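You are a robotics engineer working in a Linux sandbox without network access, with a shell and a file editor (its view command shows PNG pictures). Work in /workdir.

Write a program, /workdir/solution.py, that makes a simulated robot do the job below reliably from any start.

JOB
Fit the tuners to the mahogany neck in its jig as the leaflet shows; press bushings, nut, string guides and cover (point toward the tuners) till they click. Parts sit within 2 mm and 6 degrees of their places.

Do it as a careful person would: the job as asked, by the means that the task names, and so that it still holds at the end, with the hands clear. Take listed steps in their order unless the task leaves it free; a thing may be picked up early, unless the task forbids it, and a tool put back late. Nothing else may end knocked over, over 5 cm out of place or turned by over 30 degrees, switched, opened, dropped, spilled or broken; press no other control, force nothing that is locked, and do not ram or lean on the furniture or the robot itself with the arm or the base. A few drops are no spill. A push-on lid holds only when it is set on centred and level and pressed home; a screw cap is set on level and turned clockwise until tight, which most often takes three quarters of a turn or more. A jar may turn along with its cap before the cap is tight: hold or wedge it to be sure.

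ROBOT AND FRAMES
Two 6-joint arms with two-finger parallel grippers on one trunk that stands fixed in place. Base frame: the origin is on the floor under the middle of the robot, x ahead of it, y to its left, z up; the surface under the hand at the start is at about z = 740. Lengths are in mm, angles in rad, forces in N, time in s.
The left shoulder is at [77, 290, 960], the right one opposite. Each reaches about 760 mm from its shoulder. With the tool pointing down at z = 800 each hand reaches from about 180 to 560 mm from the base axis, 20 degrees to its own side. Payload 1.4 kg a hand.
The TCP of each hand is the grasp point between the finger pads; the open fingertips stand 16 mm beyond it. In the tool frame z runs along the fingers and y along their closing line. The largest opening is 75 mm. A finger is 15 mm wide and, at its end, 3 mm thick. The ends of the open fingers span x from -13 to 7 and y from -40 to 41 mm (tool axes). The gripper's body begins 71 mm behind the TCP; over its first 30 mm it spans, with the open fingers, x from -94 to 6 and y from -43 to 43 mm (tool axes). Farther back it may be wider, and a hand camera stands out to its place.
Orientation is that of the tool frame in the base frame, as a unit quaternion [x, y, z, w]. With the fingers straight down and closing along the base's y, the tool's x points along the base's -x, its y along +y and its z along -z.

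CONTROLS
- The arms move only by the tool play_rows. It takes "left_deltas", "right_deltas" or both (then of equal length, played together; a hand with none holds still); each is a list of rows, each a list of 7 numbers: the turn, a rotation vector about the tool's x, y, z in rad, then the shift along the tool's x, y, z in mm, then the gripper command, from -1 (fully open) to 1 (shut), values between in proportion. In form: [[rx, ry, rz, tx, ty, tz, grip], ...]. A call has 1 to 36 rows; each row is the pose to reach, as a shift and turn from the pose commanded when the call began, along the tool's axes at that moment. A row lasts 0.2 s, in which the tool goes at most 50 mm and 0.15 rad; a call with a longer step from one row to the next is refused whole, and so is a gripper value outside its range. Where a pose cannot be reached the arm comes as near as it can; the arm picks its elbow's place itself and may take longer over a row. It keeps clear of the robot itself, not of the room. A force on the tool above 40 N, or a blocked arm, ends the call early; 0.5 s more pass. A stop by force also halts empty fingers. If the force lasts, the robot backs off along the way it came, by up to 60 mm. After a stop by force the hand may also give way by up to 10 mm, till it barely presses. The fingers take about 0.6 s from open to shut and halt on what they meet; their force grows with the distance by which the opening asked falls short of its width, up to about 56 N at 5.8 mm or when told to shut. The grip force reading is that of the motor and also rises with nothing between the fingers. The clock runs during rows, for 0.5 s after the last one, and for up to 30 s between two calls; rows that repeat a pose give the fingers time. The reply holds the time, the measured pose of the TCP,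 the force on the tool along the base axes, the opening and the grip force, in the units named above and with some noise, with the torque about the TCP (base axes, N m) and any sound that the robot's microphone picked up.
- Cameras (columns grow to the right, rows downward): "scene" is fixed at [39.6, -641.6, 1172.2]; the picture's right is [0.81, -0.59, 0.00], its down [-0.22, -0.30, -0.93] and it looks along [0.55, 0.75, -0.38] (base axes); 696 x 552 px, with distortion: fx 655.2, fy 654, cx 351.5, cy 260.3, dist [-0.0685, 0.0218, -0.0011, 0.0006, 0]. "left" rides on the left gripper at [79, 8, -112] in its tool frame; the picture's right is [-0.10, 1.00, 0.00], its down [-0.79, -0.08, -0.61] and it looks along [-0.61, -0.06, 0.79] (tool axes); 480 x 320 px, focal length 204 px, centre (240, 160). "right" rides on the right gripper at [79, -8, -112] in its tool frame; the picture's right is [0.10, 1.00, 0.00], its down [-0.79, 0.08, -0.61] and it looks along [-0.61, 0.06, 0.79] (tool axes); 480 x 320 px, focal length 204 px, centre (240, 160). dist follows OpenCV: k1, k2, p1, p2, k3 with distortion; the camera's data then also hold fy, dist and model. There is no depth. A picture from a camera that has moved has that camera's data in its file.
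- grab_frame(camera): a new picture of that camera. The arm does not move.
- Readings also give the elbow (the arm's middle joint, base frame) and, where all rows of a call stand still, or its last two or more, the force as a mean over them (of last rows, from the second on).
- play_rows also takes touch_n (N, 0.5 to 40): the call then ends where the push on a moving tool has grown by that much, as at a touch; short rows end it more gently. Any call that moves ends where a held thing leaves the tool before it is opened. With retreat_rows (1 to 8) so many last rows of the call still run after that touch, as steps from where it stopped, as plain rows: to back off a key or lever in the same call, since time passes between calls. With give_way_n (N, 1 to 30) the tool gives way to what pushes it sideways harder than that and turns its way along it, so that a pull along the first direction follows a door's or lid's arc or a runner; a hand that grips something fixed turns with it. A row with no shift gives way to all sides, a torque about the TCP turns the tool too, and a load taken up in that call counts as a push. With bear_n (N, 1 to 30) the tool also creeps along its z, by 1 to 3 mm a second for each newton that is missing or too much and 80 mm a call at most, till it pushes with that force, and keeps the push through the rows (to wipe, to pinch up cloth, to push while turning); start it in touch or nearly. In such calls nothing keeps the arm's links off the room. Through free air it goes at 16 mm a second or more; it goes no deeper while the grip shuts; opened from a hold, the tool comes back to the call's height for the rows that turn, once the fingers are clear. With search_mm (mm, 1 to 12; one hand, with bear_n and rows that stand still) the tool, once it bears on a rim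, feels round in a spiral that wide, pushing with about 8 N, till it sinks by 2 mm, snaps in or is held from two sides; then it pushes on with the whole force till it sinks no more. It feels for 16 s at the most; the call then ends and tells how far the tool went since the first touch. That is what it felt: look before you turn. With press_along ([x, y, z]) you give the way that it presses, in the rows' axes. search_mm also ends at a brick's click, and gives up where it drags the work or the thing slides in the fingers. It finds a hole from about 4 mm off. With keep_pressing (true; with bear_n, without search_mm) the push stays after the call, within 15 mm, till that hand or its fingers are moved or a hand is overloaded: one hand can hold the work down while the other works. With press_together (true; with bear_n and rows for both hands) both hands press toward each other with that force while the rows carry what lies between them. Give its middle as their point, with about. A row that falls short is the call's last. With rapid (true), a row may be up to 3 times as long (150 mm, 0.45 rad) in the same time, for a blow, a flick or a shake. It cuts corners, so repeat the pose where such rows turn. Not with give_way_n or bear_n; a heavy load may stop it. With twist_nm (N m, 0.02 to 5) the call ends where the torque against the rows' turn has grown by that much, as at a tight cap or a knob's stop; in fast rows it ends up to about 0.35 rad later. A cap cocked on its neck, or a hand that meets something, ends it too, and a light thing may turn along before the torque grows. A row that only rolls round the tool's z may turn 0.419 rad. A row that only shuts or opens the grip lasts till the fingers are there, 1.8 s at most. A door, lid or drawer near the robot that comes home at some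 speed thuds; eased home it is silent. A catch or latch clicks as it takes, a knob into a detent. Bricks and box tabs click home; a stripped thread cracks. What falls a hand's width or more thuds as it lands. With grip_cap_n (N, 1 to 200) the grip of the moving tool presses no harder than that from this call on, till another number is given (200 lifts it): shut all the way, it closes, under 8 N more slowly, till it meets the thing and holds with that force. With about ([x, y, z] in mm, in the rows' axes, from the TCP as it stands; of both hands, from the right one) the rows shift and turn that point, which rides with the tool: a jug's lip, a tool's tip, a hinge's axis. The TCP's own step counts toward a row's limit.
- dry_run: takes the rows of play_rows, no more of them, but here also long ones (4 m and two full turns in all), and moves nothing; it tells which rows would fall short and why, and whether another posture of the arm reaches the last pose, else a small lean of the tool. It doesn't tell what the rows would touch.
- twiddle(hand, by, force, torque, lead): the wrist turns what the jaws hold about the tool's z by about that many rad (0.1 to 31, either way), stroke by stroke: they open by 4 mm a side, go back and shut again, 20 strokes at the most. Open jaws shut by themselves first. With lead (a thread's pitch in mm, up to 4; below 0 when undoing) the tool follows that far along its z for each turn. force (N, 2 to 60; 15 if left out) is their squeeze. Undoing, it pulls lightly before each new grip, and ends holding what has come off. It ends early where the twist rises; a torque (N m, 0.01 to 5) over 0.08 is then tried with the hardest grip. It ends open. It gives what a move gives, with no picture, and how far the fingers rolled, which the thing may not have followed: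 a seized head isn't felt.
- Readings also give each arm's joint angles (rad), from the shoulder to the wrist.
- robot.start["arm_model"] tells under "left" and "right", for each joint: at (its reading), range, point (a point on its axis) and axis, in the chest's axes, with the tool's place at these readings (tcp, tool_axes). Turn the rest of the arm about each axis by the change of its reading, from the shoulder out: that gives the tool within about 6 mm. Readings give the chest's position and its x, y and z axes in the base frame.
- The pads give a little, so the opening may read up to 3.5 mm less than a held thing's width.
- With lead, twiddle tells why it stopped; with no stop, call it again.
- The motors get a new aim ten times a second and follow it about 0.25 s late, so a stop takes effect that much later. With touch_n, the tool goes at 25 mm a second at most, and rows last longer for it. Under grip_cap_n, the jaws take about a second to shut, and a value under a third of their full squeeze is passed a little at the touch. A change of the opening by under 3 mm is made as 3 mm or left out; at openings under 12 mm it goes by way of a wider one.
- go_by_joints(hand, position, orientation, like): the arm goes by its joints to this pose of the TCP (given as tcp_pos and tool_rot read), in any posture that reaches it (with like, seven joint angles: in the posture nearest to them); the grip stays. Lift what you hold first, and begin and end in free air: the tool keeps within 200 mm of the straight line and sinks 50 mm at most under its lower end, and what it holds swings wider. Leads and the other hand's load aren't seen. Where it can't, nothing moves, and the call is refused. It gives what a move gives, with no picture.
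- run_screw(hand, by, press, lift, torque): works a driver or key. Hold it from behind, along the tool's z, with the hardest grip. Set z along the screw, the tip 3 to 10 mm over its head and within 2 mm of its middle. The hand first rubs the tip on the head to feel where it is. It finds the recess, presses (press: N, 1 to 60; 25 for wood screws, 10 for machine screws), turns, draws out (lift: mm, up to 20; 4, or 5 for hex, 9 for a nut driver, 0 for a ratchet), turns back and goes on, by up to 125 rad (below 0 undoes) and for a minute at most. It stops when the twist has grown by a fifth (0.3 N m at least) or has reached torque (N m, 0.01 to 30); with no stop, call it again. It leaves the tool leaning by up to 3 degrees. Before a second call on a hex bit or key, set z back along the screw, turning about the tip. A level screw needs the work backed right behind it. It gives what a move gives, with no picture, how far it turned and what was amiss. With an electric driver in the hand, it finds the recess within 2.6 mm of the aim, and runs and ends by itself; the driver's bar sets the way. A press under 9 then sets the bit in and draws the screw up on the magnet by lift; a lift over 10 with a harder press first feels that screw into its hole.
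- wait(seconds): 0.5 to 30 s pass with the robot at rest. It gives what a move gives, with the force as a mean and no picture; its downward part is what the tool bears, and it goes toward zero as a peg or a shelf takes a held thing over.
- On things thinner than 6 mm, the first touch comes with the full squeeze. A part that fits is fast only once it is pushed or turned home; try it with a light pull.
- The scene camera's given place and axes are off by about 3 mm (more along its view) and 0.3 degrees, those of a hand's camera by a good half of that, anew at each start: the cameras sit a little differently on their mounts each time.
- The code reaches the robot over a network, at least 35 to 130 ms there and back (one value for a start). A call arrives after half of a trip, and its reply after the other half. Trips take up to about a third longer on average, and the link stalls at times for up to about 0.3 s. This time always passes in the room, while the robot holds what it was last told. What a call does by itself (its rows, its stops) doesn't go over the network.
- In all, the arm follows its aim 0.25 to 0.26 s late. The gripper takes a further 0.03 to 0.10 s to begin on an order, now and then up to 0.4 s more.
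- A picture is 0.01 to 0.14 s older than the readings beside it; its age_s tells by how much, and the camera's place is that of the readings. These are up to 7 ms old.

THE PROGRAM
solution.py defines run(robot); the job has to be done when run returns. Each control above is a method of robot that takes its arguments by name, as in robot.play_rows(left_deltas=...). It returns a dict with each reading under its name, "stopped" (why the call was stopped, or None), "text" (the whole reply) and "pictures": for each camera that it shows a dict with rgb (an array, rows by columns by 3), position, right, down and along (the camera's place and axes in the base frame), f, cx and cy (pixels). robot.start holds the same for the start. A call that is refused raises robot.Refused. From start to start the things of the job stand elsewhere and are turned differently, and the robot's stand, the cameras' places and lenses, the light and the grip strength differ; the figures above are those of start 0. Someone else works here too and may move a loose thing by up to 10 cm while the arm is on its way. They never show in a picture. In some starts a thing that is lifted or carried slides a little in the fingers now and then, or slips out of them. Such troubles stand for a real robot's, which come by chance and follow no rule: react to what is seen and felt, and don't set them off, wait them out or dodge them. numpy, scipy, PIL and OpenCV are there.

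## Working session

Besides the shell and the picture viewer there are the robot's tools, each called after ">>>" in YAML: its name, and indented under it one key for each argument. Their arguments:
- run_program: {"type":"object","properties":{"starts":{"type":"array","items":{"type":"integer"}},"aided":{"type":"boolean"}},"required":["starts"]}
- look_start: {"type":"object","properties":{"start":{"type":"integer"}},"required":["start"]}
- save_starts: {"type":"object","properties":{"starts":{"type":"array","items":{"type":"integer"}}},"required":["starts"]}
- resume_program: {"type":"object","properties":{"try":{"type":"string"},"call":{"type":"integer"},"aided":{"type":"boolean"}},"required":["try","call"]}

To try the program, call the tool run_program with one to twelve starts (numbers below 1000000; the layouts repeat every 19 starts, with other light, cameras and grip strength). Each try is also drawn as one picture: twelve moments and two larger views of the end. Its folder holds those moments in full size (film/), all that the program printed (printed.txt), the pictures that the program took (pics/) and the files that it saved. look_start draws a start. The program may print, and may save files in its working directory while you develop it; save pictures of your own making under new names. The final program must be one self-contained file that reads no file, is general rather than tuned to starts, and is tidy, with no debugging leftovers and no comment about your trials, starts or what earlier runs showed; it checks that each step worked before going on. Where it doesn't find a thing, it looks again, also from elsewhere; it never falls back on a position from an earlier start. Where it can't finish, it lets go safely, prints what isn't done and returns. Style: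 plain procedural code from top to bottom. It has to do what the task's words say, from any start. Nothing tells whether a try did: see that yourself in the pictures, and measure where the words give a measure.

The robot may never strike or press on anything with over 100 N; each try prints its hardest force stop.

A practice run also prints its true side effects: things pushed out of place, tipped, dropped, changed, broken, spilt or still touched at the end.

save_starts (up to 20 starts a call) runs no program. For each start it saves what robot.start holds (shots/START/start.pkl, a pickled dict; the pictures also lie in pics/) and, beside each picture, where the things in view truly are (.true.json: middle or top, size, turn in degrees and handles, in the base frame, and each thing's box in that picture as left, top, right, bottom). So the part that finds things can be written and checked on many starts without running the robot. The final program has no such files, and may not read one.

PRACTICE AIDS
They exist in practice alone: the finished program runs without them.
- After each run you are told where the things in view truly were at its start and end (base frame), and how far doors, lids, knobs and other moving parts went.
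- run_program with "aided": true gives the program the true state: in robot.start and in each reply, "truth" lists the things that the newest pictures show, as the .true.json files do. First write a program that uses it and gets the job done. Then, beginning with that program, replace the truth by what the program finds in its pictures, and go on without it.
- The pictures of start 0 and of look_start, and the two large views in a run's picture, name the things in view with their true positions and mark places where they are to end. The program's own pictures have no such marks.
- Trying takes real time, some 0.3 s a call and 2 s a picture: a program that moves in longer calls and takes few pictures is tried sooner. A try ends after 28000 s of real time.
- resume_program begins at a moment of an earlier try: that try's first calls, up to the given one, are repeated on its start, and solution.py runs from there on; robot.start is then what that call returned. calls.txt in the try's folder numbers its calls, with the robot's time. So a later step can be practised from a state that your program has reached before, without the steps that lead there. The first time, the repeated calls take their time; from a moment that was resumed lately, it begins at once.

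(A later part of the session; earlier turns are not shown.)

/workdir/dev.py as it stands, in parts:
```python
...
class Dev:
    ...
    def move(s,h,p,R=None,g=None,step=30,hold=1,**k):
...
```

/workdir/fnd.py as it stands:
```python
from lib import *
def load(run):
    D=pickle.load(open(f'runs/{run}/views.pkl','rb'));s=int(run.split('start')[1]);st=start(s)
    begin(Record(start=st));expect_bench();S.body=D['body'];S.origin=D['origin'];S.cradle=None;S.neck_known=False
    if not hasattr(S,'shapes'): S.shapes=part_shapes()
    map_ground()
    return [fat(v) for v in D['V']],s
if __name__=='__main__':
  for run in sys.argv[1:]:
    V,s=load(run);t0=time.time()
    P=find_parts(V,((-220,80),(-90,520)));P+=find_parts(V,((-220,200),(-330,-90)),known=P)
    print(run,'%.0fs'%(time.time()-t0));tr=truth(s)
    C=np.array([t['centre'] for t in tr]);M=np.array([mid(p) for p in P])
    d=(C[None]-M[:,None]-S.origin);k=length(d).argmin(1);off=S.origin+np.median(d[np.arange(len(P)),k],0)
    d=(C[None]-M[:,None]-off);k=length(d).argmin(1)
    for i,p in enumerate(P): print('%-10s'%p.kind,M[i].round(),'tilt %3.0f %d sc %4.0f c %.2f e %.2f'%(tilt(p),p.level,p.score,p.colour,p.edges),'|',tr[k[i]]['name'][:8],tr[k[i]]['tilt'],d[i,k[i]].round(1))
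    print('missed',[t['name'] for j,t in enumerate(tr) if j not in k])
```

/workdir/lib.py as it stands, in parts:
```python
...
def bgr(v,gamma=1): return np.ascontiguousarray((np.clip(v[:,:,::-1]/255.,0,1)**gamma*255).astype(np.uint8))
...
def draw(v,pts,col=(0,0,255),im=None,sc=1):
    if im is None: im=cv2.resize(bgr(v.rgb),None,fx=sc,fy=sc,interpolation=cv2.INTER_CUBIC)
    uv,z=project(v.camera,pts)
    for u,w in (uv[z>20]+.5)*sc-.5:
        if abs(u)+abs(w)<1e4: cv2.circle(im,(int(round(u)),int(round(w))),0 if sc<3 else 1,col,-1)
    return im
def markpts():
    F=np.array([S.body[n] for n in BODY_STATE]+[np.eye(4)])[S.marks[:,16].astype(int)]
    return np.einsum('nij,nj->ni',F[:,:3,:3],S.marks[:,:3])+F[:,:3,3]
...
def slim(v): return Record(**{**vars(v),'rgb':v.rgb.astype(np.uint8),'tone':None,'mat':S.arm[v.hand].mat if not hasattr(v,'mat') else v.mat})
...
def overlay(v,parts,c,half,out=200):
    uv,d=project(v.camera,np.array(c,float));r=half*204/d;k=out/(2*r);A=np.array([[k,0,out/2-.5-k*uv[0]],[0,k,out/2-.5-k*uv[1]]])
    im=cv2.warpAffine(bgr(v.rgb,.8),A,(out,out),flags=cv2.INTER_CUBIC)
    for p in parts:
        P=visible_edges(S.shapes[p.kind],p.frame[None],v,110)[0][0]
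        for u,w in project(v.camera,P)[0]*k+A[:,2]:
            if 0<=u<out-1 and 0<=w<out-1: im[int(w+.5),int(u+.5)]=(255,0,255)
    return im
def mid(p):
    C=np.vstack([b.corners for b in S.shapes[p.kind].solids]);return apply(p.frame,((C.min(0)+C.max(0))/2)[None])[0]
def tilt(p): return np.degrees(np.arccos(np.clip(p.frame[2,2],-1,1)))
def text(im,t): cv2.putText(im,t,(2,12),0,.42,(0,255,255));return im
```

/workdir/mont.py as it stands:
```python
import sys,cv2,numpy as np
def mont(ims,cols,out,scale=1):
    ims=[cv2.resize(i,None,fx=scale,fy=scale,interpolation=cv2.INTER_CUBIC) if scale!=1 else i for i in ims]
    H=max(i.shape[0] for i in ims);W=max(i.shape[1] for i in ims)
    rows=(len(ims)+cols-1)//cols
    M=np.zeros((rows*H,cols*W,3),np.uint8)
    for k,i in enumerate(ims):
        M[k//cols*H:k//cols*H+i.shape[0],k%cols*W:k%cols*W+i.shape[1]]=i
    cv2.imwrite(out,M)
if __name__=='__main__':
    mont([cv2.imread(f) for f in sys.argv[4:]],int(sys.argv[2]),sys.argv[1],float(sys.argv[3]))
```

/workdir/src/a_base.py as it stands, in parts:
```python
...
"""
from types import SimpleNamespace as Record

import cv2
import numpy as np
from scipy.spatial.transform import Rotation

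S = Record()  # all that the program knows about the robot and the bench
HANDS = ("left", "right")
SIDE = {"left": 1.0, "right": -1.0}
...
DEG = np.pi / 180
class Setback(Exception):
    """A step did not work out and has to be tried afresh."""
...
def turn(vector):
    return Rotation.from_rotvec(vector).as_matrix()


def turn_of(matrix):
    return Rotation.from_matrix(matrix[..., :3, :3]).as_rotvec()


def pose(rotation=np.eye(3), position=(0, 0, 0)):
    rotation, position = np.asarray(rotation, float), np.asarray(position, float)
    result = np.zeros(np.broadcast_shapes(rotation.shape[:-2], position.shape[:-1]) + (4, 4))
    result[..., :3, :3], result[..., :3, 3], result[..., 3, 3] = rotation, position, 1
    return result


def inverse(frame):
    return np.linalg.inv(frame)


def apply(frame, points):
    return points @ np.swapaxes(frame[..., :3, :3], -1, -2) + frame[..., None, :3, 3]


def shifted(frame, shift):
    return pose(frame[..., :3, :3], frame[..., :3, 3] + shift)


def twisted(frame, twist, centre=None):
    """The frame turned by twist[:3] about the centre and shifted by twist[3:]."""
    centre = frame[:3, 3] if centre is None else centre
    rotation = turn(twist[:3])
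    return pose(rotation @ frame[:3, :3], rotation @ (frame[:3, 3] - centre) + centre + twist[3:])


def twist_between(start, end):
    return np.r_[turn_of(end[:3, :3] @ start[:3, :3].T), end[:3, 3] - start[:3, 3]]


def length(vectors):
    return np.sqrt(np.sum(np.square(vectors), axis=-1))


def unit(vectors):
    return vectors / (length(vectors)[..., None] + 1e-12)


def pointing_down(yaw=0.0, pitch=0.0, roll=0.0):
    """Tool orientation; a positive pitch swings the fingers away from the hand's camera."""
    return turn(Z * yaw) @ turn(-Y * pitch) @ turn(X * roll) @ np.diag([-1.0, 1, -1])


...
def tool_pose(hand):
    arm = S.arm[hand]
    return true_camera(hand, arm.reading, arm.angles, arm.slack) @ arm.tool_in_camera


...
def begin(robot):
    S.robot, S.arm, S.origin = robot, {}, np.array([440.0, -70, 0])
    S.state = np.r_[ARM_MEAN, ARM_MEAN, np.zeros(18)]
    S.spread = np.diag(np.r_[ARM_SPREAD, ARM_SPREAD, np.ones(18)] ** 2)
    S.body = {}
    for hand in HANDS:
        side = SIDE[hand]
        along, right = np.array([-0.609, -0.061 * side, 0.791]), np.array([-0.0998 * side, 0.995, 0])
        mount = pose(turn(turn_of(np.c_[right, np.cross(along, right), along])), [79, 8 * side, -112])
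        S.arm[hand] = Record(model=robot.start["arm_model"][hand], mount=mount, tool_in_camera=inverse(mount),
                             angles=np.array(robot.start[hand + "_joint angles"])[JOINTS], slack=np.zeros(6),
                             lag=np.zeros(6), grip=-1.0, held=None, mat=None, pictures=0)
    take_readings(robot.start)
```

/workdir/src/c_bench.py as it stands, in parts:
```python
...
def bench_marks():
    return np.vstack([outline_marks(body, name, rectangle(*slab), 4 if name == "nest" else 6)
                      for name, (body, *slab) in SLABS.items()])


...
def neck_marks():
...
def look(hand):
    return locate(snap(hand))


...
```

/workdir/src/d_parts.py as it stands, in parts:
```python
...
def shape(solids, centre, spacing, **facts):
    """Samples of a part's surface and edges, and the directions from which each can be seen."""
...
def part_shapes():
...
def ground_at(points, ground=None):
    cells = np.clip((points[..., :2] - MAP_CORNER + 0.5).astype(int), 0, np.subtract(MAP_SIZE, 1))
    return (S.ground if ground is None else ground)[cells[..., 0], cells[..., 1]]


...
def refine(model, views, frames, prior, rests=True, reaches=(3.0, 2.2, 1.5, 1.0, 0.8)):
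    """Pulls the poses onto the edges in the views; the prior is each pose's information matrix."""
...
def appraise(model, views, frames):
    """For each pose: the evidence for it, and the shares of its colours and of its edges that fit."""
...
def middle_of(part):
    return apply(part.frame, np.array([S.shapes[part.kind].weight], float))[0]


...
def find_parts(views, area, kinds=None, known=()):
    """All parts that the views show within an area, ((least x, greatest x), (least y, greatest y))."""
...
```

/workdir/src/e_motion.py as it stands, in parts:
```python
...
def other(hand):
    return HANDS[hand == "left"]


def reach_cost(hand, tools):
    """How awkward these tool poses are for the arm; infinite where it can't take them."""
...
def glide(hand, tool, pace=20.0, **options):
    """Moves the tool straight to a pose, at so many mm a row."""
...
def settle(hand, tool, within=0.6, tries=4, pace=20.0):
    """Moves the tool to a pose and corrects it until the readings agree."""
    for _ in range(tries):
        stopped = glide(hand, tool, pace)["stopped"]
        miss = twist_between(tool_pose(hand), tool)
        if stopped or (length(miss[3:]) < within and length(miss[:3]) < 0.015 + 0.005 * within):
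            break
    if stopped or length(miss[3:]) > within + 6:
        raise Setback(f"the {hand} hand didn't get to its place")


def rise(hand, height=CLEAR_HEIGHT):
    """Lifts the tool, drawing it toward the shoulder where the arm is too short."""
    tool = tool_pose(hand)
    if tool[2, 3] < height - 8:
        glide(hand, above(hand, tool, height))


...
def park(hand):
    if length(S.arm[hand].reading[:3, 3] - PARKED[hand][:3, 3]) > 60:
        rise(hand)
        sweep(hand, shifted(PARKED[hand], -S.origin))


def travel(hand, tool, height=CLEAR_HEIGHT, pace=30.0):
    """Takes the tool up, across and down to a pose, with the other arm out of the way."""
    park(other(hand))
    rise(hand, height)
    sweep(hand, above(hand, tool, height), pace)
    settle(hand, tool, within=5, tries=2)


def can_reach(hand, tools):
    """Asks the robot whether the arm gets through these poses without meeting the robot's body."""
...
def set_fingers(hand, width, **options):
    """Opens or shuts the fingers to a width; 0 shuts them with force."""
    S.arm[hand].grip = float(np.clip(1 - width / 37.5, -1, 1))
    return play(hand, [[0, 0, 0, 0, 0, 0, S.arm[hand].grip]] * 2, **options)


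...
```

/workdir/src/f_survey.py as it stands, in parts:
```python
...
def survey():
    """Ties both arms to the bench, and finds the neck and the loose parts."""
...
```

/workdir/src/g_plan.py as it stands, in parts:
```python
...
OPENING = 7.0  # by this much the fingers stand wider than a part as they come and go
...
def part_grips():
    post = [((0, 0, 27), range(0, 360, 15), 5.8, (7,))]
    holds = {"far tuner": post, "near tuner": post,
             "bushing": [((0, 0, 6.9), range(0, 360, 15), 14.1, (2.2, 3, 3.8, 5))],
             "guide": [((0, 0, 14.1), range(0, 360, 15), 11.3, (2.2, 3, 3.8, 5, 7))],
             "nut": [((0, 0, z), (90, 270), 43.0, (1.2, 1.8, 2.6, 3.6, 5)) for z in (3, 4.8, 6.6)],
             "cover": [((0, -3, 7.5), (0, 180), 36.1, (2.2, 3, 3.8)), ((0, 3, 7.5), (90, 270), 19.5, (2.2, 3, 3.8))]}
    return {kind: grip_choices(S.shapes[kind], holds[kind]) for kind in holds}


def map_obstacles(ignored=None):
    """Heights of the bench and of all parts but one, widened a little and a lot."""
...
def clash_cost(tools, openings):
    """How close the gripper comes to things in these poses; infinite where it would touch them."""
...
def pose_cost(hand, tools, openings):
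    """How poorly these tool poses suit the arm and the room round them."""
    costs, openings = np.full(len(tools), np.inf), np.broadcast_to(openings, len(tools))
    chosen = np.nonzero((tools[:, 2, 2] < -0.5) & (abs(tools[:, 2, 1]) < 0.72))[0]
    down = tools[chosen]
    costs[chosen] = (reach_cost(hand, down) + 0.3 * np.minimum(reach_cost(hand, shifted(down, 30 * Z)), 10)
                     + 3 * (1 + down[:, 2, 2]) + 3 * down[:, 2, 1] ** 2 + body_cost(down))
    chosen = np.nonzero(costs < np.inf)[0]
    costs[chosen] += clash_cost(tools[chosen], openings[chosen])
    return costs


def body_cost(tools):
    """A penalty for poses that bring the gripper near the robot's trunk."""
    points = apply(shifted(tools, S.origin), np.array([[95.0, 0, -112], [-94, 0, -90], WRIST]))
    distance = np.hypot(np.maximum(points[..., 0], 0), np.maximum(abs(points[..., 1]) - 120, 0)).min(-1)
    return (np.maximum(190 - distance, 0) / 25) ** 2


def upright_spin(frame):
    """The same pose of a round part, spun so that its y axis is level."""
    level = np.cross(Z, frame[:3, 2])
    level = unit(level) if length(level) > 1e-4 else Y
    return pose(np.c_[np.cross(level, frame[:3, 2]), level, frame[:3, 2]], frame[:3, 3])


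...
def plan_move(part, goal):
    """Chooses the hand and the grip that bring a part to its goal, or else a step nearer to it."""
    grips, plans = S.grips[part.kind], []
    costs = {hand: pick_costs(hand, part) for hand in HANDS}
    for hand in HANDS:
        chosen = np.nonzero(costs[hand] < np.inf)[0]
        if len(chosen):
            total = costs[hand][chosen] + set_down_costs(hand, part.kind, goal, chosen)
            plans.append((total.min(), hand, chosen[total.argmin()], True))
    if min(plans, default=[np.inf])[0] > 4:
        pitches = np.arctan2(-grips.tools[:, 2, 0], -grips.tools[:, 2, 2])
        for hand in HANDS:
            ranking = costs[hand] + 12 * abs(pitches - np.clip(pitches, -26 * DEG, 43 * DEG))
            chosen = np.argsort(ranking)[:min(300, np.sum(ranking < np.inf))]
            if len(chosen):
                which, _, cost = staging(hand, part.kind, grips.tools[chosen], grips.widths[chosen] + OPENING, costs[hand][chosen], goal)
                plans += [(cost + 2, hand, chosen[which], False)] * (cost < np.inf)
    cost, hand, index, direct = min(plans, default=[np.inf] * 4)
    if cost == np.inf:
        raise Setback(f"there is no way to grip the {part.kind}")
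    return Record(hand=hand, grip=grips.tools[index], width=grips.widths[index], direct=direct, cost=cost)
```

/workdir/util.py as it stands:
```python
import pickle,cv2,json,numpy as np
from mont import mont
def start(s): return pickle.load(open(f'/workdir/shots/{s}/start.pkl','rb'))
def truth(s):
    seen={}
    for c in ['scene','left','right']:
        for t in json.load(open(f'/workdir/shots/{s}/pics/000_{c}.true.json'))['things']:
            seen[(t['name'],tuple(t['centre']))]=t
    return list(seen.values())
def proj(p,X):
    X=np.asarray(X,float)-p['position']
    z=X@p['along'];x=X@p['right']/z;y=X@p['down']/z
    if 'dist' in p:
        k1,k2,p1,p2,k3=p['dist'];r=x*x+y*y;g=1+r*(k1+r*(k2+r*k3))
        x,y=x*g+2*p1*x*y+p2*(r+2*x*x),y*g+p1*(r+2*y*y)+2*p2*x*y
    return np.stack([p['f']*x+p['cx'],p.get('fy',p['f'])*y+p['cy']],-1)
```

```bash
cd /workdir; python3 - <<'E'
p='src/g_plan.py';s=open(p).read()
s=s.replace('''                plans += [(cost + 2, hand, chosen[which], False)] * (cost < np.inf)
''','''                if cost < np.inf:
                    plans.append((cost + 2, hand, chosen[which], False))
''')
s=s.replace("((0, 3, 7.5), (90, 270), 19.5, (2.2, 3, 3.8))","((0, 3, 7.5), (90, 270), 21.0, (2.2, 3, 3.8))")
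s=s.replace("+ 3 * (1 + down[:, 2, 2]) + 3 * down[:, 2, 1] ** 2","+ 2.2 * np.arccos(np.clip(-down[:, 2, 2], -1, 1)) ** 2 + 3 * down[:, 2, 1] ** 2")
open(p,'w').write(s)
E
export OMP_NUM_THREADS=1; python3 t.py 008_start0  > /tmp/a.txt 2>&1 & python3 t.py 008_start9; wait; cat /tmp/a.txt
```

```text
[120. -10. 764.] [0. 0. 0.] 0.48454833030700684
[537.48 -66.75   0.  ]
there is no way to grip the cover
nut        [-155.  438.  752.] tilt  90 left False cost 15.3 pitch -30 / 60 tip 749.4 0.8s
bushing    [-137.  295.  755.] tilt   0 left True cost 2.5 pitch 42 / 42 tip 750.5 0.1s
bushing    [-125.  263.  754.] tilt   0 right True cost 2.3 pitch 36 / 36 tip 750.6 0.1s
bushing    [-145.  -11.  754.] tilt   4 right True cost 0.8 pitch 20 / 24 tip 751.1 0.2s
bushing    [-148.   45.  754.] tilt   4 right True cost 0.8 pitch 20 / 24 tip 751.3 0.2s
bushing    [-107.   43.  754.] tilt   0 right True cost 1.1 pitch 24 / 24 tip 750.3 0.1s
bushing    [-133.  184.  754.] tilt   6 right True cost 1.1 pitch 24 / 30 tip 750.9 0.1s
there is no way to grip the guide
there is no way to grip the guide
far tuner  [   1. -152.  768.] tilt   0 right True cost 0.9 pitch 24 / 24 tip 767.6 0.0s
near tuner [  14. -208.  768.] tilt   1 right True cost 0.5 pitch 18 / 18 tip 767.9 0.0s
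far tuner  [ -80. -116.  768.] tilt   1 right True cost 2.2 pitch -18 / -18 tip 768.1 0.0s
near tuner [ -83. -226.  767.] tilt   0 right True cost 0.4 pitch -12 / -12 tip 768.2 0.0s
far tuner  [  97. -139.  767.] tilt   0 right True cost 1.3 pitch 30 / 30 tip 767.4 0.0s
near tuner [  86. -291.  762.] tilt  21 right False cost 3.6 pitch -11 / -30 tip 765.5 1.3s
[116. -10. 764.] [0.  0.  0.5] 0.5365035533905029
[485.28 -19.43   0.  ]
cover      [-160.  278.  752.] tilt  38 left True cost 3.0 pitch 44 / 6 tip 744.7 0.0s
nut        [-97. 428. 745.] tilt   0 left True cost 2.8 pitch 12 / 12 tip 742.5 0.0s
bushing    [-94. 370. 745.] tilt   0 left True cost 1.0 pitch 24 / 24 tip 741.5 0.1s
bushing    [-140.  209.  754.] tilt   0 left True cost 1.0 pitch 24 / 24 tip 750.4 0.2s
bushing    [-117.    7.  754.] tilt   0 right True cost 0.6 pitch -12 / -12 tip 751.3 0.2s
bushing    [-110.   61.  754.] tilt   0 right True cost 0.6 pitch -12 / -12 tip 751.1 0.2s
bushing    [-96. -57. 745.] tilt   0 right True cost 1.4 pitch 24 / 24 tip 743.2 0.2s
bushing    [-100.  265.  746.] tilt  63 left True cost 4.5 pitch -3 / 60 tip 743.7 0.6s
guide      [-83. 151. 744.] tilt  73 left False cost 7.3 pitch 25 / -48 tip 742.0 0.8s
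guide      [-174.  347.  744.] tilt  73 left True cost 2.7 pitch 37 / -36 tip 741.9 0.1s
far tuner  [  73. -122.  768.] tilt   1 right True cost 0.7 pitch 18 / 18 tip 767.2 0.0s
far tuner  [  10. -154.  767.] tilt   0 right True cost 0.5 pitch -12 / -12 tip 768.3 0.0s
near tuner [-129. -246.  768.] tilt   5 right True cost 0.1 pitch -3 / -0 tip 769.1 0.0s
far tuner  [-102. -160.  767.] tilt   0 right True cost 0.6 pitch 18 / 18 tip 766.9 0.0s
near tuner [ -17. -234.  767.] tilt   0 right True cost 0.1 pitch 0 / -0 tip 769.1 0.0s
near tuner [  87. -253.  767.] tilt   0 right True cost 0.5 pitch 18 / 18 tip 767.8 0.0s
```

```bash
cd /workdir; python3 - <<'E'
p='src/g_plan.py';s=open(p).read()
s=s.replace('''"guide": [((0, 0, 14.1), range(0, 360, 15), 11.3, (2.2, 3, 3.8, 5, 7))],''','''"guide": [((0, 0, 14.1), range(0, 360, 15), 11.3, (2.2, 3, 3.8, 5, 7)), ((0, 0, 8), range(0, 360, 15), 7.0, (1.4,))],''')
open(p,'w').write(s)
E
cat > src/h_handle.py <<'E'


# ---------------------------------------------------------------- looking closely

def close_views(spot, count=2, hands=HANDS):
    """Looks at a spot from near by, each time from another side."""
    choices = np.array([(yaw, pitch, distance) for yaw in np.arange(0, 360, 20) * DEG
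                        for pitch in np.array([-10, 8, 22, 34]) * DEG for distance in (115, 135, 160, 190, 230)])
    rotations = np.array([pointing_down(yaw, pitch) for yaw, pitch, _ in choices])
    sights = rotations @ [-np.sin(0.2), 0, np.cos(0.2)]
    line = spot - sights[:, None] * np.arange(12, 90, 3.0)[:, None]
    blocked = np.any(ground_at(line) > line[..., 2] - 3, 1)
    tools, costs = {}, {}
    for hand in hands:
        tools[hand] = pose(rotations, spot - sights * choices[:, 2:] - rotations @ S.arm[hand].mount[:3, 3])
        costs[hand] = (reach_cost(hand, tools[hand]) + body_cost(tools[hand]) + choices[:, 2] / 50 + 4 * blocked
                       + 2 * abs(choices[:, 1] - 0.4) + clash_cost(shifted(tools[hand], -14 * Z), S.arm[hand].width))
    views = []
    for _ in range(count + 3):
        hand = min(hands, key=lambda each: costs[each].min() - 1.0 * (each == S.active))
        k = costs[hand].argmin()
        if len(views) == count or costs[hand][k] == np.inf:
            break
        for each in hands:
            costs[each] += 3 * np.exp(-(length(sights - sights[k]) / 0.55) ** 2)
        costs[hand][k] = np.inf
        if can_reach(hand, [tools[hand][k]]):
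            travel(hand, tools[hand][k])
            views.append(look(hand))
    if not views:
        raise Setback("no camera gets near")
    return views


def inspect(part):
    """Looks at a loose part afresh; it is struck off the list if it is gone."""
    map_obstacles()
    spot = middle_of(part)
    views = close_views(spot)
    S.parts.remove(part)
    kinds = [kind for kind, model in S.shapes.items() if model.colour == S.shapes[part.kind].colour]
    reach = S.shapes[part.kind].radius + 8
    area = [(spot[k] - reach, spot[k] + reach) for k in (0, 1)]
    found = sorted(find_parts(views, area, kinds, S.parts), key=lambda each: length(middle_of(each) - spot))
    S.parts += found
    note("inspect", views=views, part=part, found=found)
    if not found or found[0].kind != part.kind:
        raise Setback(f"the {part.kind} isn't where it was")
    if not S.shapes[part.kind].spins:
        found[0].frame = upright_spin(found[0].frame)
    return found[0]


def information(rotation, spreads):
    """The information matrix of a pose whose turns and shifts along these axes have such spreads."""
    axes = np.kron(np.eye(2), rotation)
    return axes @ np.diag(1 / np.square(spreads)) @ axes.T


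def refit(kind, views, frame, axes, spreads, steps):
    """Fits a part near an expected pose, starting from that pose and from these twists of it."""
    model = S.shapes[kind]
    prior, hub = information(axes, spreads), apply(frame, np.array([model.weight], float))[0]
    twists = np.vstack([np.zeros(6), steps]) @ np.kron(np.eye(2), axes).T
    frames = refine(model, views, np.array([twisted(frame, twist, hub) for twist in twists]), prior, False, (2.0, 1.4, 1.0, 0.8))
    score, colour, edges = appraise(model, views, frames)
    k = np.argmax(score - 0.012 * abs(score.max()) * np.sqrt(np.sum(twists @ prior * twists, 1)))
    return Record(kind=kind, frame=frames[k], score=score[k], colour=colour[k], edges=edges[k])


def star(*sizes):
    """Twists of these sizes along each of the six axes, either way."""
    steps = np.vstack([np.diag(size) for size in sizes])
    return np.vstack([steps, -steps])[np.tile(steps.any(1), 2)]


def see_held(view):
    """Measures how the part sits in the fingers."""
    arm = S.arm[view.hand]
    held, tool = arm.held, view.camera @ arm.tool_in_camera
    spin = 0.08 if held.kind.endswith("tuner") else 0.015
    seen = refit(held.kind, [view], tool @ held.frame, tool[:3, :3], [spin, 0.05, spin, 0.6, 0.3, 0.5],
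                 star([0, 0.2, 0, 1.8, 0, 1.8], [0, 0.4, 0, 3.6, 0, 3.6]))
    note("held", view=view, part=seen, change=twist_between(held.frame, inverse(tool) @ seen.frame))
    held.frame = inverse(tool) @ seen.frame


# ---------------------------------------------------------------- picking up and setting down

def approach_of(tool):
    """The way up that keeps a part between the open fingers."""
    return unit(Z - tool[:3, 1] * tool[2, 1])


def pick(part, move):
    hand, arm = move.hand, S.arm[move.hand]
    tool = part.frame @ move.grip
    way, lift = approach_of(tool), 32 if part.kind.endswith("tuner") else 20
    part.failed = getattr(part, "failed", []) + [(hand, tool)]
    if not can_reach(hand, [shifted(tool, lift * way), tool]):
        raise Setback(f"the {hand} arm can't get at the {part.kind}")
    arm.grip = 1 - (move.width + OPENING) / 37.5
    travel(hand, shifted(tool, lift * way))
    settle(hand, shifted(tool, (lift - 10) * way), 1.5)
    view = look(hand)
    seen = refit(part.kind, [view], part.frame, np.eye(3), [0.01, 0.01, 0.02, 1, 1, 0.2], star([0, 0, 0, 2, 2, 0]))
    note("before", view=view, part=seen, change=twist_between(part.frame, seen.frame))
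    if seen.colour < 0.2:
        raise Setback(f"the {part.kind} isn't where it was")
    tool = seen.frame @ move.grip
    settle(hand, shifted(tool, (lift - 14) * way), 1.2)
    settle(hand, shifted(tool, 3 * way), 1.0, pace=8)
    settle(hand, tool, 0.7, pace=4)
    set_fingers(hand, 0)
    reached = tool_pose(hand)
    note("shut", miss=twist_between(tool, reached), width=arm.width)
    frame = inverse(reached) @ seen.frame
    frame[1, 3] = inverse(move.grip)[1, 3]
    arm.held = Record(kind=part.kind, frame=frame, width=move.width)
    S.parts.remove(part)
    glide(hand, shifted(reached, 25 * way), 8)
    see_held(look(hand))


def hold_over(hand, goals, height):
    """Brings the held part over the handiest of these goals, and gives that goal."""
    held = S.arm[hand].held
    map_obstacles()
    tools = goals @ inverse(held.frame)
    costs = pose_cost(hand, shifted(tools, 1.5 * Z), held.width + OPENING)
    for k in np.argsort(costs)[:4]:
        if costs[k] < np.inf and can_reach(hand, [shifted(tools[k], height * Z), tools[k]]):
            travel(hand, shifted(tools[k], (height + 10) * Z))
            settle(hand, shifted(tools[k], height * Z), 1.5)
            return goals[k]
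    raise Setback(f"the {held.kind} can't be brought to its place in this grip")


def let_go(hand):
    """Opens the fingers a little and lifts them clear."""
    arm = S.arm[hand]
    tool = tool_pose(hand)
    part = Record(kind=arm.held.kind, frame=tool @ arm.held.frame)
    set_fingers(hand, max(arm.held.width + OPENING, 13))
    arm.held = None
    S.parts.append(part)
    glide(hand, shifted(tool, 30 * approach_of(tool)), 6)
    return part
E
python3 - <<'E'
p='/workdir/src/e_motion.py';s=open(p).read()
s=s.replace('''    park(other(hand))
    rise(hand, height)''','''    park(other(hand))
    S.active = hand
    rise(hand, height)''')
s=s.replace('''        miss = twist_between(tool_pose(hand), tool)
''','''        miss = twist_between(tool_pose(hand), tool)
        note("settle", miss=miss, within=within)
''')
open(p,'w').write(s)
p='/workdir/src/a_base.py';s=open(p).read()
s=s.replace('''S.robot, S.arm, S.origin = robot, {}, np.array([440.0, -70, 0])''','''S.robot, S.arm, S.active, S.origin = robot, {}, None, np.array([440.0, -70, 0])''')
s=s.replace('''S = Record()  #''','''class Record:
    """A bundle of named values."""

    def __init__(self, **values):
        vars(self).update(values)


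S = Record()  #''').replace('''from types import SimpleNamespace as Record

import cv2''','''import cv2''').replace('''import Rotation

class''','''import Rotation


class''')
open(p,'w').write(s)
E
cat >> lib.py <<'E'
LOG=[]
def note(what,**k):
    if not hasattr(S.robot,'n'): return
    def sl(v):
        v=slim(v);v.maps=v.slopes=None;return v
    e=dict(what=what,call=S.robot.n,**k)
    if 'view' in e: e['view']=sl(e['view'])
    if 'views' in e: e['views']=[sl(v) for v in e['views']]
    for n in ('part',):
        if n in e and e[n] is not None: e[n]=Record(**vars(e[n]))
    if 'found' in e: e['found']=[Record(**vars(p)) for p in e['found']]
    if what!='settle': e['truth']=S.robot.truth;e['body']=dict(S.body)
    LOG.append(e)
    def f(x):
        if isinstance(x,np.ndarray) and x.shape==(6,): return str(np.r_[x[:3]/DEG,x[3:]].round(1))
        if isinstance(x,Record) and hasattr(x,'kind'): return '<%s %s t%.0f c%.2f e%.2f>'%(x.kind,x.frame[:3,3].round(1),tilt(x),getattr(x,'colour',0),getattr(x,'edges',0))
        if isinstance(x,Record) and hasattr(x,'matches'): return 'm%d/%.0f%%'%(x.matches,100*getattr(x,'share',0))
        if isinstance(x,Record): return ' '.join(f'{a}={f(b)}' for a,b in vars(x).items() if not (isinstance(b,np.ndarray) and b.ndim>1))
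        if isinstance(x,list): return ','.join(map(f,x))
        if isinstance(x,float): return '%.2f'%x
        if isinstance(x,np.ndarray): return str(x.round(1))
        return str(x)
    with open('log.txt','a') as o: print(S.robot.n,what,*[f'{a}={f(b)}' for a,b in k.items()],file=o)
def checkpoint(name=None):
    d={k:v for k,v in vars(S).items() if k not in('robot','shapes','grips','obstacles','ground','footing','reply')}
    pickle.dump(d,open(f'ck_{S.robot.n}.pkl','wb'));note('checkpoint',name=name)
def restore(robot,path):
    vars(S).update(pickle.load(open(path,'rb')));S.robot=robot;robot.n=int(path.split('_')[-1][:-4]);S.shapes=part_shapes();S.grips=part_grips();S.reply=robot.start;map_obstacles()
def savelog(): pickle.dump(dict(log=LOG,origin=S.origin,cradle=S.cradle),open('notes.pkl','wb'))
E
cat > rec.py <<'E'
# development: a stand-in for the robot that counts calls and keeps the truth
class Tape:
    def __init__(s,robot):
        s.r=robot;s.start=robot.start;s.Refused=robot.Refused;s.n=0;s.truth=robot.start.get('truth')
    def __getattr__(s,name):
        f=getattr(s.r,name)
        def g(**k):
            s.n+=1;r=f(**k)
            if r.get('truth'): s.truth=r['truth']
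            x=[l for l in r['text'].split('\n') if l and not l.startswith(('left_','right_','chest','time_s','left joints','right joints','head pan','truth','pictures'))]
            if name not in('grab_frame',) and x and 'every row is in reach' not in x[0]:
                with open('log.txt','a') as o: print(s.n,'  >>',name,' | '.join(x)[:400],file=o)
            return r
        return g
E
cat > solution.py <<'E'
import os;os.environ['OMP_NUM_THREADS']='1';os.environ['OPENBLAS_NUM_THREADS']='1'
import sys;sys.path.insert(0,'/workdir')
from lib import *
from rec import Tape
def run(robot):
    robot=Tape(robot);begin(robot);t0=time.time()
    try:
        survey();checkpoint('survey')
        for x,y in POSTS[::-1][:3]:
            kind='far tuner' if x>0 else 'near tuner';goal=pose(turn(Z*np.pi*(x<0)),(x,y,760))
            try:
                part=inspect([p for p in S.parts if p.kind==kind and p.frame[1,3]<-80][0])
                map_obstacles(part);move=plan_move(part,goal);note('plan',move=move)
                if not move.direct: continue
                pick(part,move);h=move.hand;arm=S.arm[h]
                hold_over(h,goal[None],14);see_held(look(h))
                settle(h,shifted(goal,8*Z)@inverse(arm.held.frame),.6,pace=4);see_held(look(h))
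                settle(h,shifted(goal,6.5*Z)@inverse(arm.held.frame),.5,pace=4)
                for dz in (4,2,0,-2,-4,-6):
                    glide(h,shifted(goal,dz*Z)@inverse(arm.held.frame),2);note('down',dz=dz,at=twist_between(goal,tool_pose(h)@arm.held.frame),force=arm.force)
                see_held(look(h));p=let_go(h);v=look(h)
                note('after',view=v,part=refit(kind,[v],p.frame,np.eye(3),[.01,.01,.1,1,1,1],star([0,0,0,2,2,2])));checkpoint()
            except Setback as e: note('setback',e=e)
    finally: savelog();print(robot.n,'%.0fs'%(time.time()-t0))
E
python3 -c "import solution"; cat runs/008_start0/calls.txt | head -5
```

```text
1 3.4 s play_rows
2 5.0 s play_rows
3 5.9 s play_rows
4 6.0 s grab_frame
5 7.1 s play_rows
```

>>> run_program:
  starts: [0]
  aided: true

```text
start 0: the program ran to its end; ended at 296 s after 259 calls; force stops 0; side effects: none; picture: runs/010_start0/film.png
truly, at the start (base frame, mm): mahogany neck middle [605.0, 210.0, 777.0], turned -89.0 degrees; bass side tuner middle [390.0, -178.0, 767.0], turned -9.0 degrees; bass side tuner middle [501.0, -172.0, 767.0], turned 24.0 degrees; bass side tuner middle [565.0, -140.0, 767.0], turned -104.0 degrees; treble side tuner middle [362.0, -264.0, 767.0], turned -27.0 degrees; treble side tuner middle [474.0, -252.0, 767.0], turned -153.0 degrees; treble side tuner middle [578.0, -270.0, 767.0], turned 39.0 degrees; tuner bushing middle [352.0, 190.0, 753.0], turned 86.0 degrees; tuner bushing middle [398.0, 351.0, 744.0], turned 168.0 degrees; tuner bushing middle [396.0, -75.0, 744.0], turned -90.0 degrees; tuner bushing middle [382.0, 43.0, 753.0], turned 158.0 degrees; tuner bushing middle [392.0, 246.0, 746.0], turned 94.0 degrees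; tuner bushing middle [375.0, -12.0, 753.0], turned -56.0 degrees; bone nut middle [395.0, 410.0, 742.0], turned 178.0 degrees; truss rod cover middle [332.0, 259.0, 751.0], turned 0.0 degrees; string guide middle [317.0, 328.0, 744.0], turned 25.0 degrees
truly, at the end (base frame, mm): mahogany neck middle [605.0, 210.0, 777.0], turned -89.0 degrees; bass side tuner middle [390.0, -178.0, 767.0], turned -9.0 degrees; bass side tuner middle [528.0, 21.0, 777.0], turned -88.0 degrees; bass side tuner middle [565.0, -140.0, 767.0], turned -104.0 degrees; treble side tuner middle [456.0, 21.0, 777.0], turned 91.0 degrees; treble side tuner middle [456.0, -19.0, 777.0], turned 90.0 degrees; treble side tuner middle [578.0, -270.0, 767.0], turned 39.0 degrees; tuner bushing middle [352.0, 190.0, 753.0], turned 86.0 degrees; tuner bushing middle [396.0, -75.0, 744.0], turned -90.0 degrees; tuner bushing middle [382.0, 43.0, 753.0], turned 158.0 degrees; tuner bushing middle [392.0, 246.0, 746.0], turned 94.0 degrees; tuner bushing middle [375.0, -12.0, 753.0], turned -56.0 degrees; string guide middle [409.0, 133.0, 744.0], turned 160.0 degrees; tuner board middle [483.0, -207.0, 744.0], turned -91.0 degrees; fittings board middle [362.0, 170.0, 748.0], turned -90.0 degrees; neck jig middle [492.0, 222.0, 755.0], turned -90.0 degrees
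259 139s
```

```bash
cd /workdir; awk '/checkpoint name=survey/{p=1} p' runs/010_start0/log.txt | cut -c1-210 | head -95
```

```text
99 checkpoint name=survey
104 settle miss=[-0.1 -0.5 -0.   3.3 -2.8  2.5] within=5
105 settle miss=[ 0.1 -0.3  0.   1.  -0.9  0.6] within=5
107   >> dry_run right hand would fall short: row 2 (row 2: joint 6 at its end (1 is at the shoulder); short by 52.0 mm and 2.775 rad; another posture of the arm reaches the last pose)
111 settle miss=[ 0.2 -0.3 -0.4 -0.3 -0.2  0.4] within=5
112 inspect views=m20/77%,m93/56% part=<near tuner [-136.  -259.9  749.5] t5 c0.79 e0.44> found=<near tuner [-135.4 -260.2  750. ] t0 c0.81 e0.45>
112 plan move=hand=right width=5.80 direct=True cost=0.35
116 settle miss=[ 0.1  0.  -0.2 -0.7 -0.1 -0.3] within=5
117 settle miss=[ 0.  -0.2  0.1  0.4  0.5  0.6] within=1.50
118 before view=m125/89% part=<near tuner [-135.5 -260.5  750. ] t0 c0.72 e0.42> change=[ 0.1  0.1  0.6 -0.1 -0.3 -0. ]
119 settle miss=[-0.  -0.1 -0.  -0.4  1.3 -0.9] within=1.20
120 settle miss=[ 0.   0.1  0.2 -0.4  1.3 -0.2] within=1.20
121 settle miss=[ 0.   0.1  0.1 -0.2  0.3 -0. ] within=1.20
122 settle miss=[ 0.   0.1 -0.  -0.  -0.7 -0.5] within=1.00
123 settle miss=[ 0.1  0.1 -0.1 -0.9 -0.3  0. ] within=0.70
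124 settle miss=[-0.1  0.2 -0.  -0.7  0.3 -0.1] within=0.70
125 settle miss=[-0.1  0.1 -0.1 -0.6 -0.3 -0. ] within=0.70
126 shut miss=[ 0.1 -0.2  0.1  0.5  0.4  0.1] width=4.70
128 held view=m128/88% part=<near tuner [-135.9 -259.8  773.8] t4 c0.67 e0.38> change=[-3.   1.9 -1.5  0.5  1.  -1.8]
132 settle miss=[-0.4  0.2  0.3 -3.2  0.5 -0.8] within=5
133 settle miss=[ 0.  -0.   0.5 -2.1  1.8 -0.5] within=1.50
134 settle miss=[ 0.1 -0.  -0.1 -0.2 -0.1  0.9] within=1.50
135 held view=m315/95% part=<near tuner [-21.3  37.7 772.7] t2 c0.81 e0.51> change=[ 1.5 -1.3  1.6  0.8  0.6 -0.3]
136 settle miss=[ 0.1 -0.1  0.2  0.4  0.1  0. ] within=0.60
137 held view=m310/95% part=<near tuner [-22.9  39.6 766.5] t3 c0.90 e0.57> change=[ 1.7 -1.8  1.  -0.9  0.3  1.3]
138 settle miss=[ 0.  -0.1 -0.1  0.1 -0.2  0.8] within=0.50
139 settle miss=[ 0.3  0.1 -0.  -0.9 -0.6 -0.4] within=0.50
140 settle miss=[ 0.  -0.  -0.1 -0.6 -1.   0.7] within=0.50
141 settle miss=[ 0.2  0.2  0.1 -0.8  0.5  2.7] within=0.50
142 down dz=4 at=[-0.1 -0.2 -0.   0.5  0.1  1.3] force=[ 1.6  2.6 -1. ]
143 down dz=2 at=[-0.1 -0.2 -0.   0.9 -0.5  1.4] force=[-0.5  0.5 -1.4]
144 down dz=0 at=[-0.2 -0.2 -0.1  0.5 -0.7  1. ] force=[-3.  -3.2 -0.7]
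145 down dz=-2 at=[-0.1 -0.2 -0.   0.5 -0.4  0.4] force=[-1.8 -1.7  2.1]
146 down dz=-4 at=[-0.1 -0.2  0.1  0.2  0.1  0.3] force=[-2.3 -2.2  2.7]
147 down dz=-6 at=[-0.1 -0.2 -0.   0.9 -0.5  0.2] force=[0.1 0.2 3.9]
148 held view=m289/97% part=<near tuner [-20.8  40.  760.3] t1 c0.88 e0.61> change=[-0.9  0.3  0.2  0.2  0.2 -0.1]
151 after view=m333/97% part=<near tuner [-20.6  40.1 760.3] t1 c0.91 e0.53>
151 checkpoint name=None
155 settle miss=[-0.4  0.3  0.2 -0.2 -1.7 -4.2] within=5
160 settle miss=[-0.   0.  -0.2  0.3 -1.7 -2.1] within=5
161 inspect views=m100/41%,m247/60% part=<far tuner [  14.4 -168.2  749.3] t0 c0.73 e0.43> found=<far tuner [  14.3 -168.2  749.4] t0 c0.63 e0.33>
161 plan move=hand=right width=5.80 direct=True cost=1.38
165 settle miss=[-0.   0.7 -0.  -4.9 -1.2 -4.9] within=5
166 settle miss=[ 0.1 -0.2 -0.3  0.9 -0.   1. ] within=5
167 settle miss=[-0.   0.  -0.1 -0.3 -0.3  1.2] within=1.50
168 before view=m253/60% part=<far tuner [  14.1 -168.3  749.4] t1 c0.66 e0.36> change=[ 0.4 -0.2 -0.2 -0.1 -0.   0. ]
169 settle miss=[ 0.1  0.1 -0.  -1.2  0.  -0.6] within=1.20
170 settle miss=[-0.2 -0.2  0.1  0.3  0.5  1. ] within=1.20
171 settle miss=[ 0.4 -0.7 -0.1  2.3  1.8  4.2] within=1.00
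172 settle miss=[-0.  -0.6 -0.   1.8  0.7  3.7] within=1.00
173 settle miss=[ 0.3 -0.3 -0.   0.8  1.5  3.7] within=1.00
174 settle miss=[ 0.1 -0.4 -0.1  1.1  1.   2.7] within=1.00
175 settle miss=[0.1 0.1 0.  0.2 1.  0.1] within=0.70
176 settle miss=[-0.2 -0.4  0.1  1.9  0.3  0.1] within=0.70
177 settle miss=[ 0.1  0.2  0.1 -0.5  0.7 -0.1] within=0.70
178 settle miss=[-0.   0.1 -0.4  0.1  0.2 -0.2] within=0.70
179 shut miss=[ 0.  -0.   0.2 -0.1 -0.4  0.4] width=4.90
181 held view=m257/62% part=<far tuner [  12.1 -167.8  768.5] t7 c0.34 e0.28> change=[ 6.9  0.6 -0.3 -1.  -1.2  1.4]
185 settle miss=[-0.2  0.1 -0.1 -1.5  1.  -3.6] within=5
186 settle miss=[-0.1 -0.   0.3 -0.8  1.4 -1.3] within=1.50
187 settle miss=[-0.1  0.3 -0.2 -1.5 -0.2  0.4] within=1.50
188 settle miss=[ 0.1  0.2  0.  -0.6  0.   0.9] within=1.50
189 held view=m268/67% part=<far tuner [ 20.6  39.2 773.5] t3 c-0.14 e0.54> change=[-3.9  0.1  0.4  0.4 -0.5 -1.5]
190 settle miss=[-0.1  0.2 -0.1 -1.5 -0.3 -0.7] within=0.60
191 settle miss=[ 0.3 -0.  -0.2  0.9 -0.6 -0.6] within=0.60
192 settle miss=[-0.2 -0.1  0.1  0.1 -1.7 -0.2] within=0.60
193 settle miss=[ 0.1 -0.1 -0.1  0.3 -0.7 -0.2] within=0.60
194 held view=m280/69% part=<far tuner [ 20.3  40.5 767.8] t1 c0.21 e0.60> change=[ 0.3  0.1 -0.7  0.1 -0.4  0. ]
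195 settle miss=[-0.1 -0.3  0.1  0.6 -0.   3.4] within=0.50
196 settle miss=[-0.  -0.2 -0.1  0.7 -0.   3.9] within=0.50
197 settle miss=[ 0.3 -0.1  0.   0.5  0.   3.7] within=0.50
198 settle miss=[ 0.1 -0.3 -0.1  0.8 -0.2  3.8] within=0.50
199 down dz=4 at=[ 0.   0.   0.1 -0.9  0.2  1.2] force=[ 2.7  0.8 -0.9]
200 down dz=2 at=[-0.1  0.1  0.1 -1.2  0.6  0.8] force=[-3.8 -3.2 -0.3]
201 down dz=0 at=[ 0.1  0.   0.1 -0.6  0.6  1.1] force=[ 0.9  1.1 -0.4]
202 down dz=-2 at=[-0.  -0.1 -0.  -0.6  0.3 -0.2] force=[0.9 0.4 2.2]
203 down dz=-4 at=[-0.   0.   0.1 -1.   0.9 -0.5] force=[-2.9 -1.8  2.5]
204 down dz=-6 at=[-0.  -0.1  0.1 -1.   1.1 -0.5] force=[-0.7 -0.8  6. ]
205 held view=m255/68% part=<far tuner [ 20.7  40.4 760.3] t2 c0.60 e0.44> change=[-1.5 -0.4  0.4 -0.   0.  -0. ]
208 after view=m315/69% part=<far tuner [ 20.2  40.2 760.7] t2 c0.43 e0.34>
208 checkpoint name=None
212 settle miss=[ 0.1  0.5  0.  -0.  -1.5 -3.2] within=5
218 settle miss=[-0.3  1.1 -0.5 -2.5 -0.3 -2.8] within=5
219 inspect views=m40/70%,m181/55% part=<near tuner [ -25.3 -221.7  749.2] t0 c0.82 e0.48> found=<near tuner [ -25.2 -222.3  749.1] t0 c0.70 e0.43>
219 plan move=hand=right width=5.80 direct=True cost=0.02
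223 settle miss=[ 0.1  0.5  0.1 -1.5  0.3 -1.9] within=5
224 settle miss=[-0.1  0.2 -0.1 -0.1 -0.6 -0.7] within=1.50
225 before view=m307/91% part=<near tuner [ -25.1 -221.7  749.1] t0 c0.81 e0.44> change=[-0.2  0.   0.2  0.1  0.5  0. ]
226 settle miss=[-0.1 -0.1 -0.1  0.4  0.4  0.4] within=1.20
227 settle miss=[ 0.2  0.  -0.2 -0.7 -1.  -1. ] within=1.00
228 settle miss=[-0.   0.   0.  -0.2 -0.3  0.1] within=1.00
229 settle miss=[-0.   0.4 -0.1 -1.2  0.1 -0.4] within=0.70
230 settle miss=[-0.2 -0.2  0.2  0.9 -0.3  0.4] within=0.70
231 settle miss=[ 0.   0.1 -0.3 -0.1 -0.2  0.2] within=0.70
232 shut miss=[-0.1 -0.2  0.3  0.3  0.2 -0.3] width=4.70
```

```bash
cd /workdir; cat > show.py <<'E'
from lib import *
def notes(run):
    import glob
    d=glob.glob(f'runs/{run}*')[0] if not os.path.isdir('runs/'+run) else 'runs/'+run
    D=pickle.load(open(d+'/notes.pkl','rb'));S.shapes=getattr(S,'shapes',None) or part_shapes();return D
import os
if __name__=='__main__':
    D=notes(sys.argv[1]);sel=sys.argv[2].split(',');lo,hi=(int(a) for a in sys.argv[3:5]) if len(sys.argv)>4 else (0,1e9);ims=[]
    full=os.environ.get('FULL');sz=int(os.environ.get('SZ',220))
    for e in D['log']:
        if not(e['what'] in sel or str(e['call']) in sel or sel==['all']) or not lo<=e['call']<=hi: continue
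        for v in e.get('views',[e['view']] if 'view' in e else []):
            P=e.get('found') or ([e['part']] if e.get('part') is not None else [])
            if full or not P: im=bgr(v.rgb,.8)
            else: im=overlay(v,[] if os.environ.get('RAW') else P,mid(P[0]),S.shapes[P[0].kind].radius*(.75 if 'tuner' in P[0].kind else 1)+8,sz)
            ims.append(text(im,'%d %s'%(e['call'],e['what'])))
    mont(ims,3 if ims[0].shape[1]>400 else min(len(ims),1400//sz),'v/a.png')
E
python3 show.py 010 held,after,before 118 208
```

```text
(no output)
```

View /workdir/v/a.png

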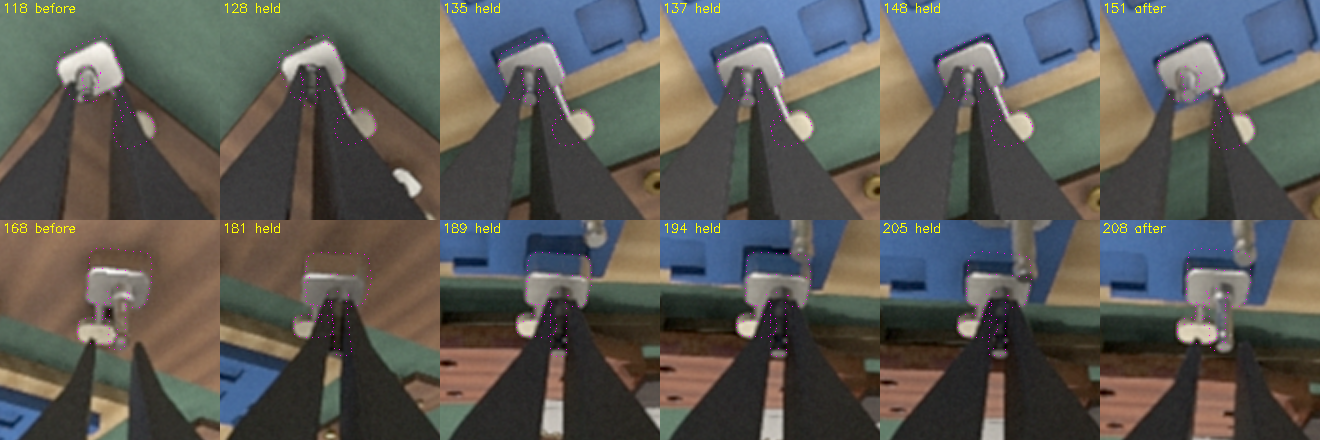

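```bash
cd /workdir; cat > t.py <<'E'
from show import *
D=notes('010');S.marks=np.vstack([bench_marks(),neck_marks()]);ims=[]
for e in D['log']:
    if e['call'] in(161,189,112) and e['what']!='settle':
        S.body=e['body'];print(S.body['neck'][:3,3],turn_of(S.body['neck'])/DEG)
        for v in e.get('views',[e['view']] if 'view' in e else []): ims.append(draw(v,markpts(),(0,0,255),sc=1.5));print(v.mat)
mont(ims[:1]+ims[2:],2,'v/a.png')
E
python3 t.py
```

```text
[115.93  -9.97 763.92] [-0.   -0.    0.51]
[-0.25 -0.17  4.78]
[-0.25 -0.17  4.82]
[115.93  -9.97 763.92] [-0.   -0.    0.51]
[115.82  -9.43 764.11] [0.02 0.01 0.66]
[-0.25 -0.18  4.77]
[-0.25 -0.18  4.63]
[115.82  -9.43 764.11] [0.02 0.01 0.66]
[115.77  -9.38 764.2 ] [ 0.06 -0.09  0.72]
[-0.25 -0.18  4.69]
```

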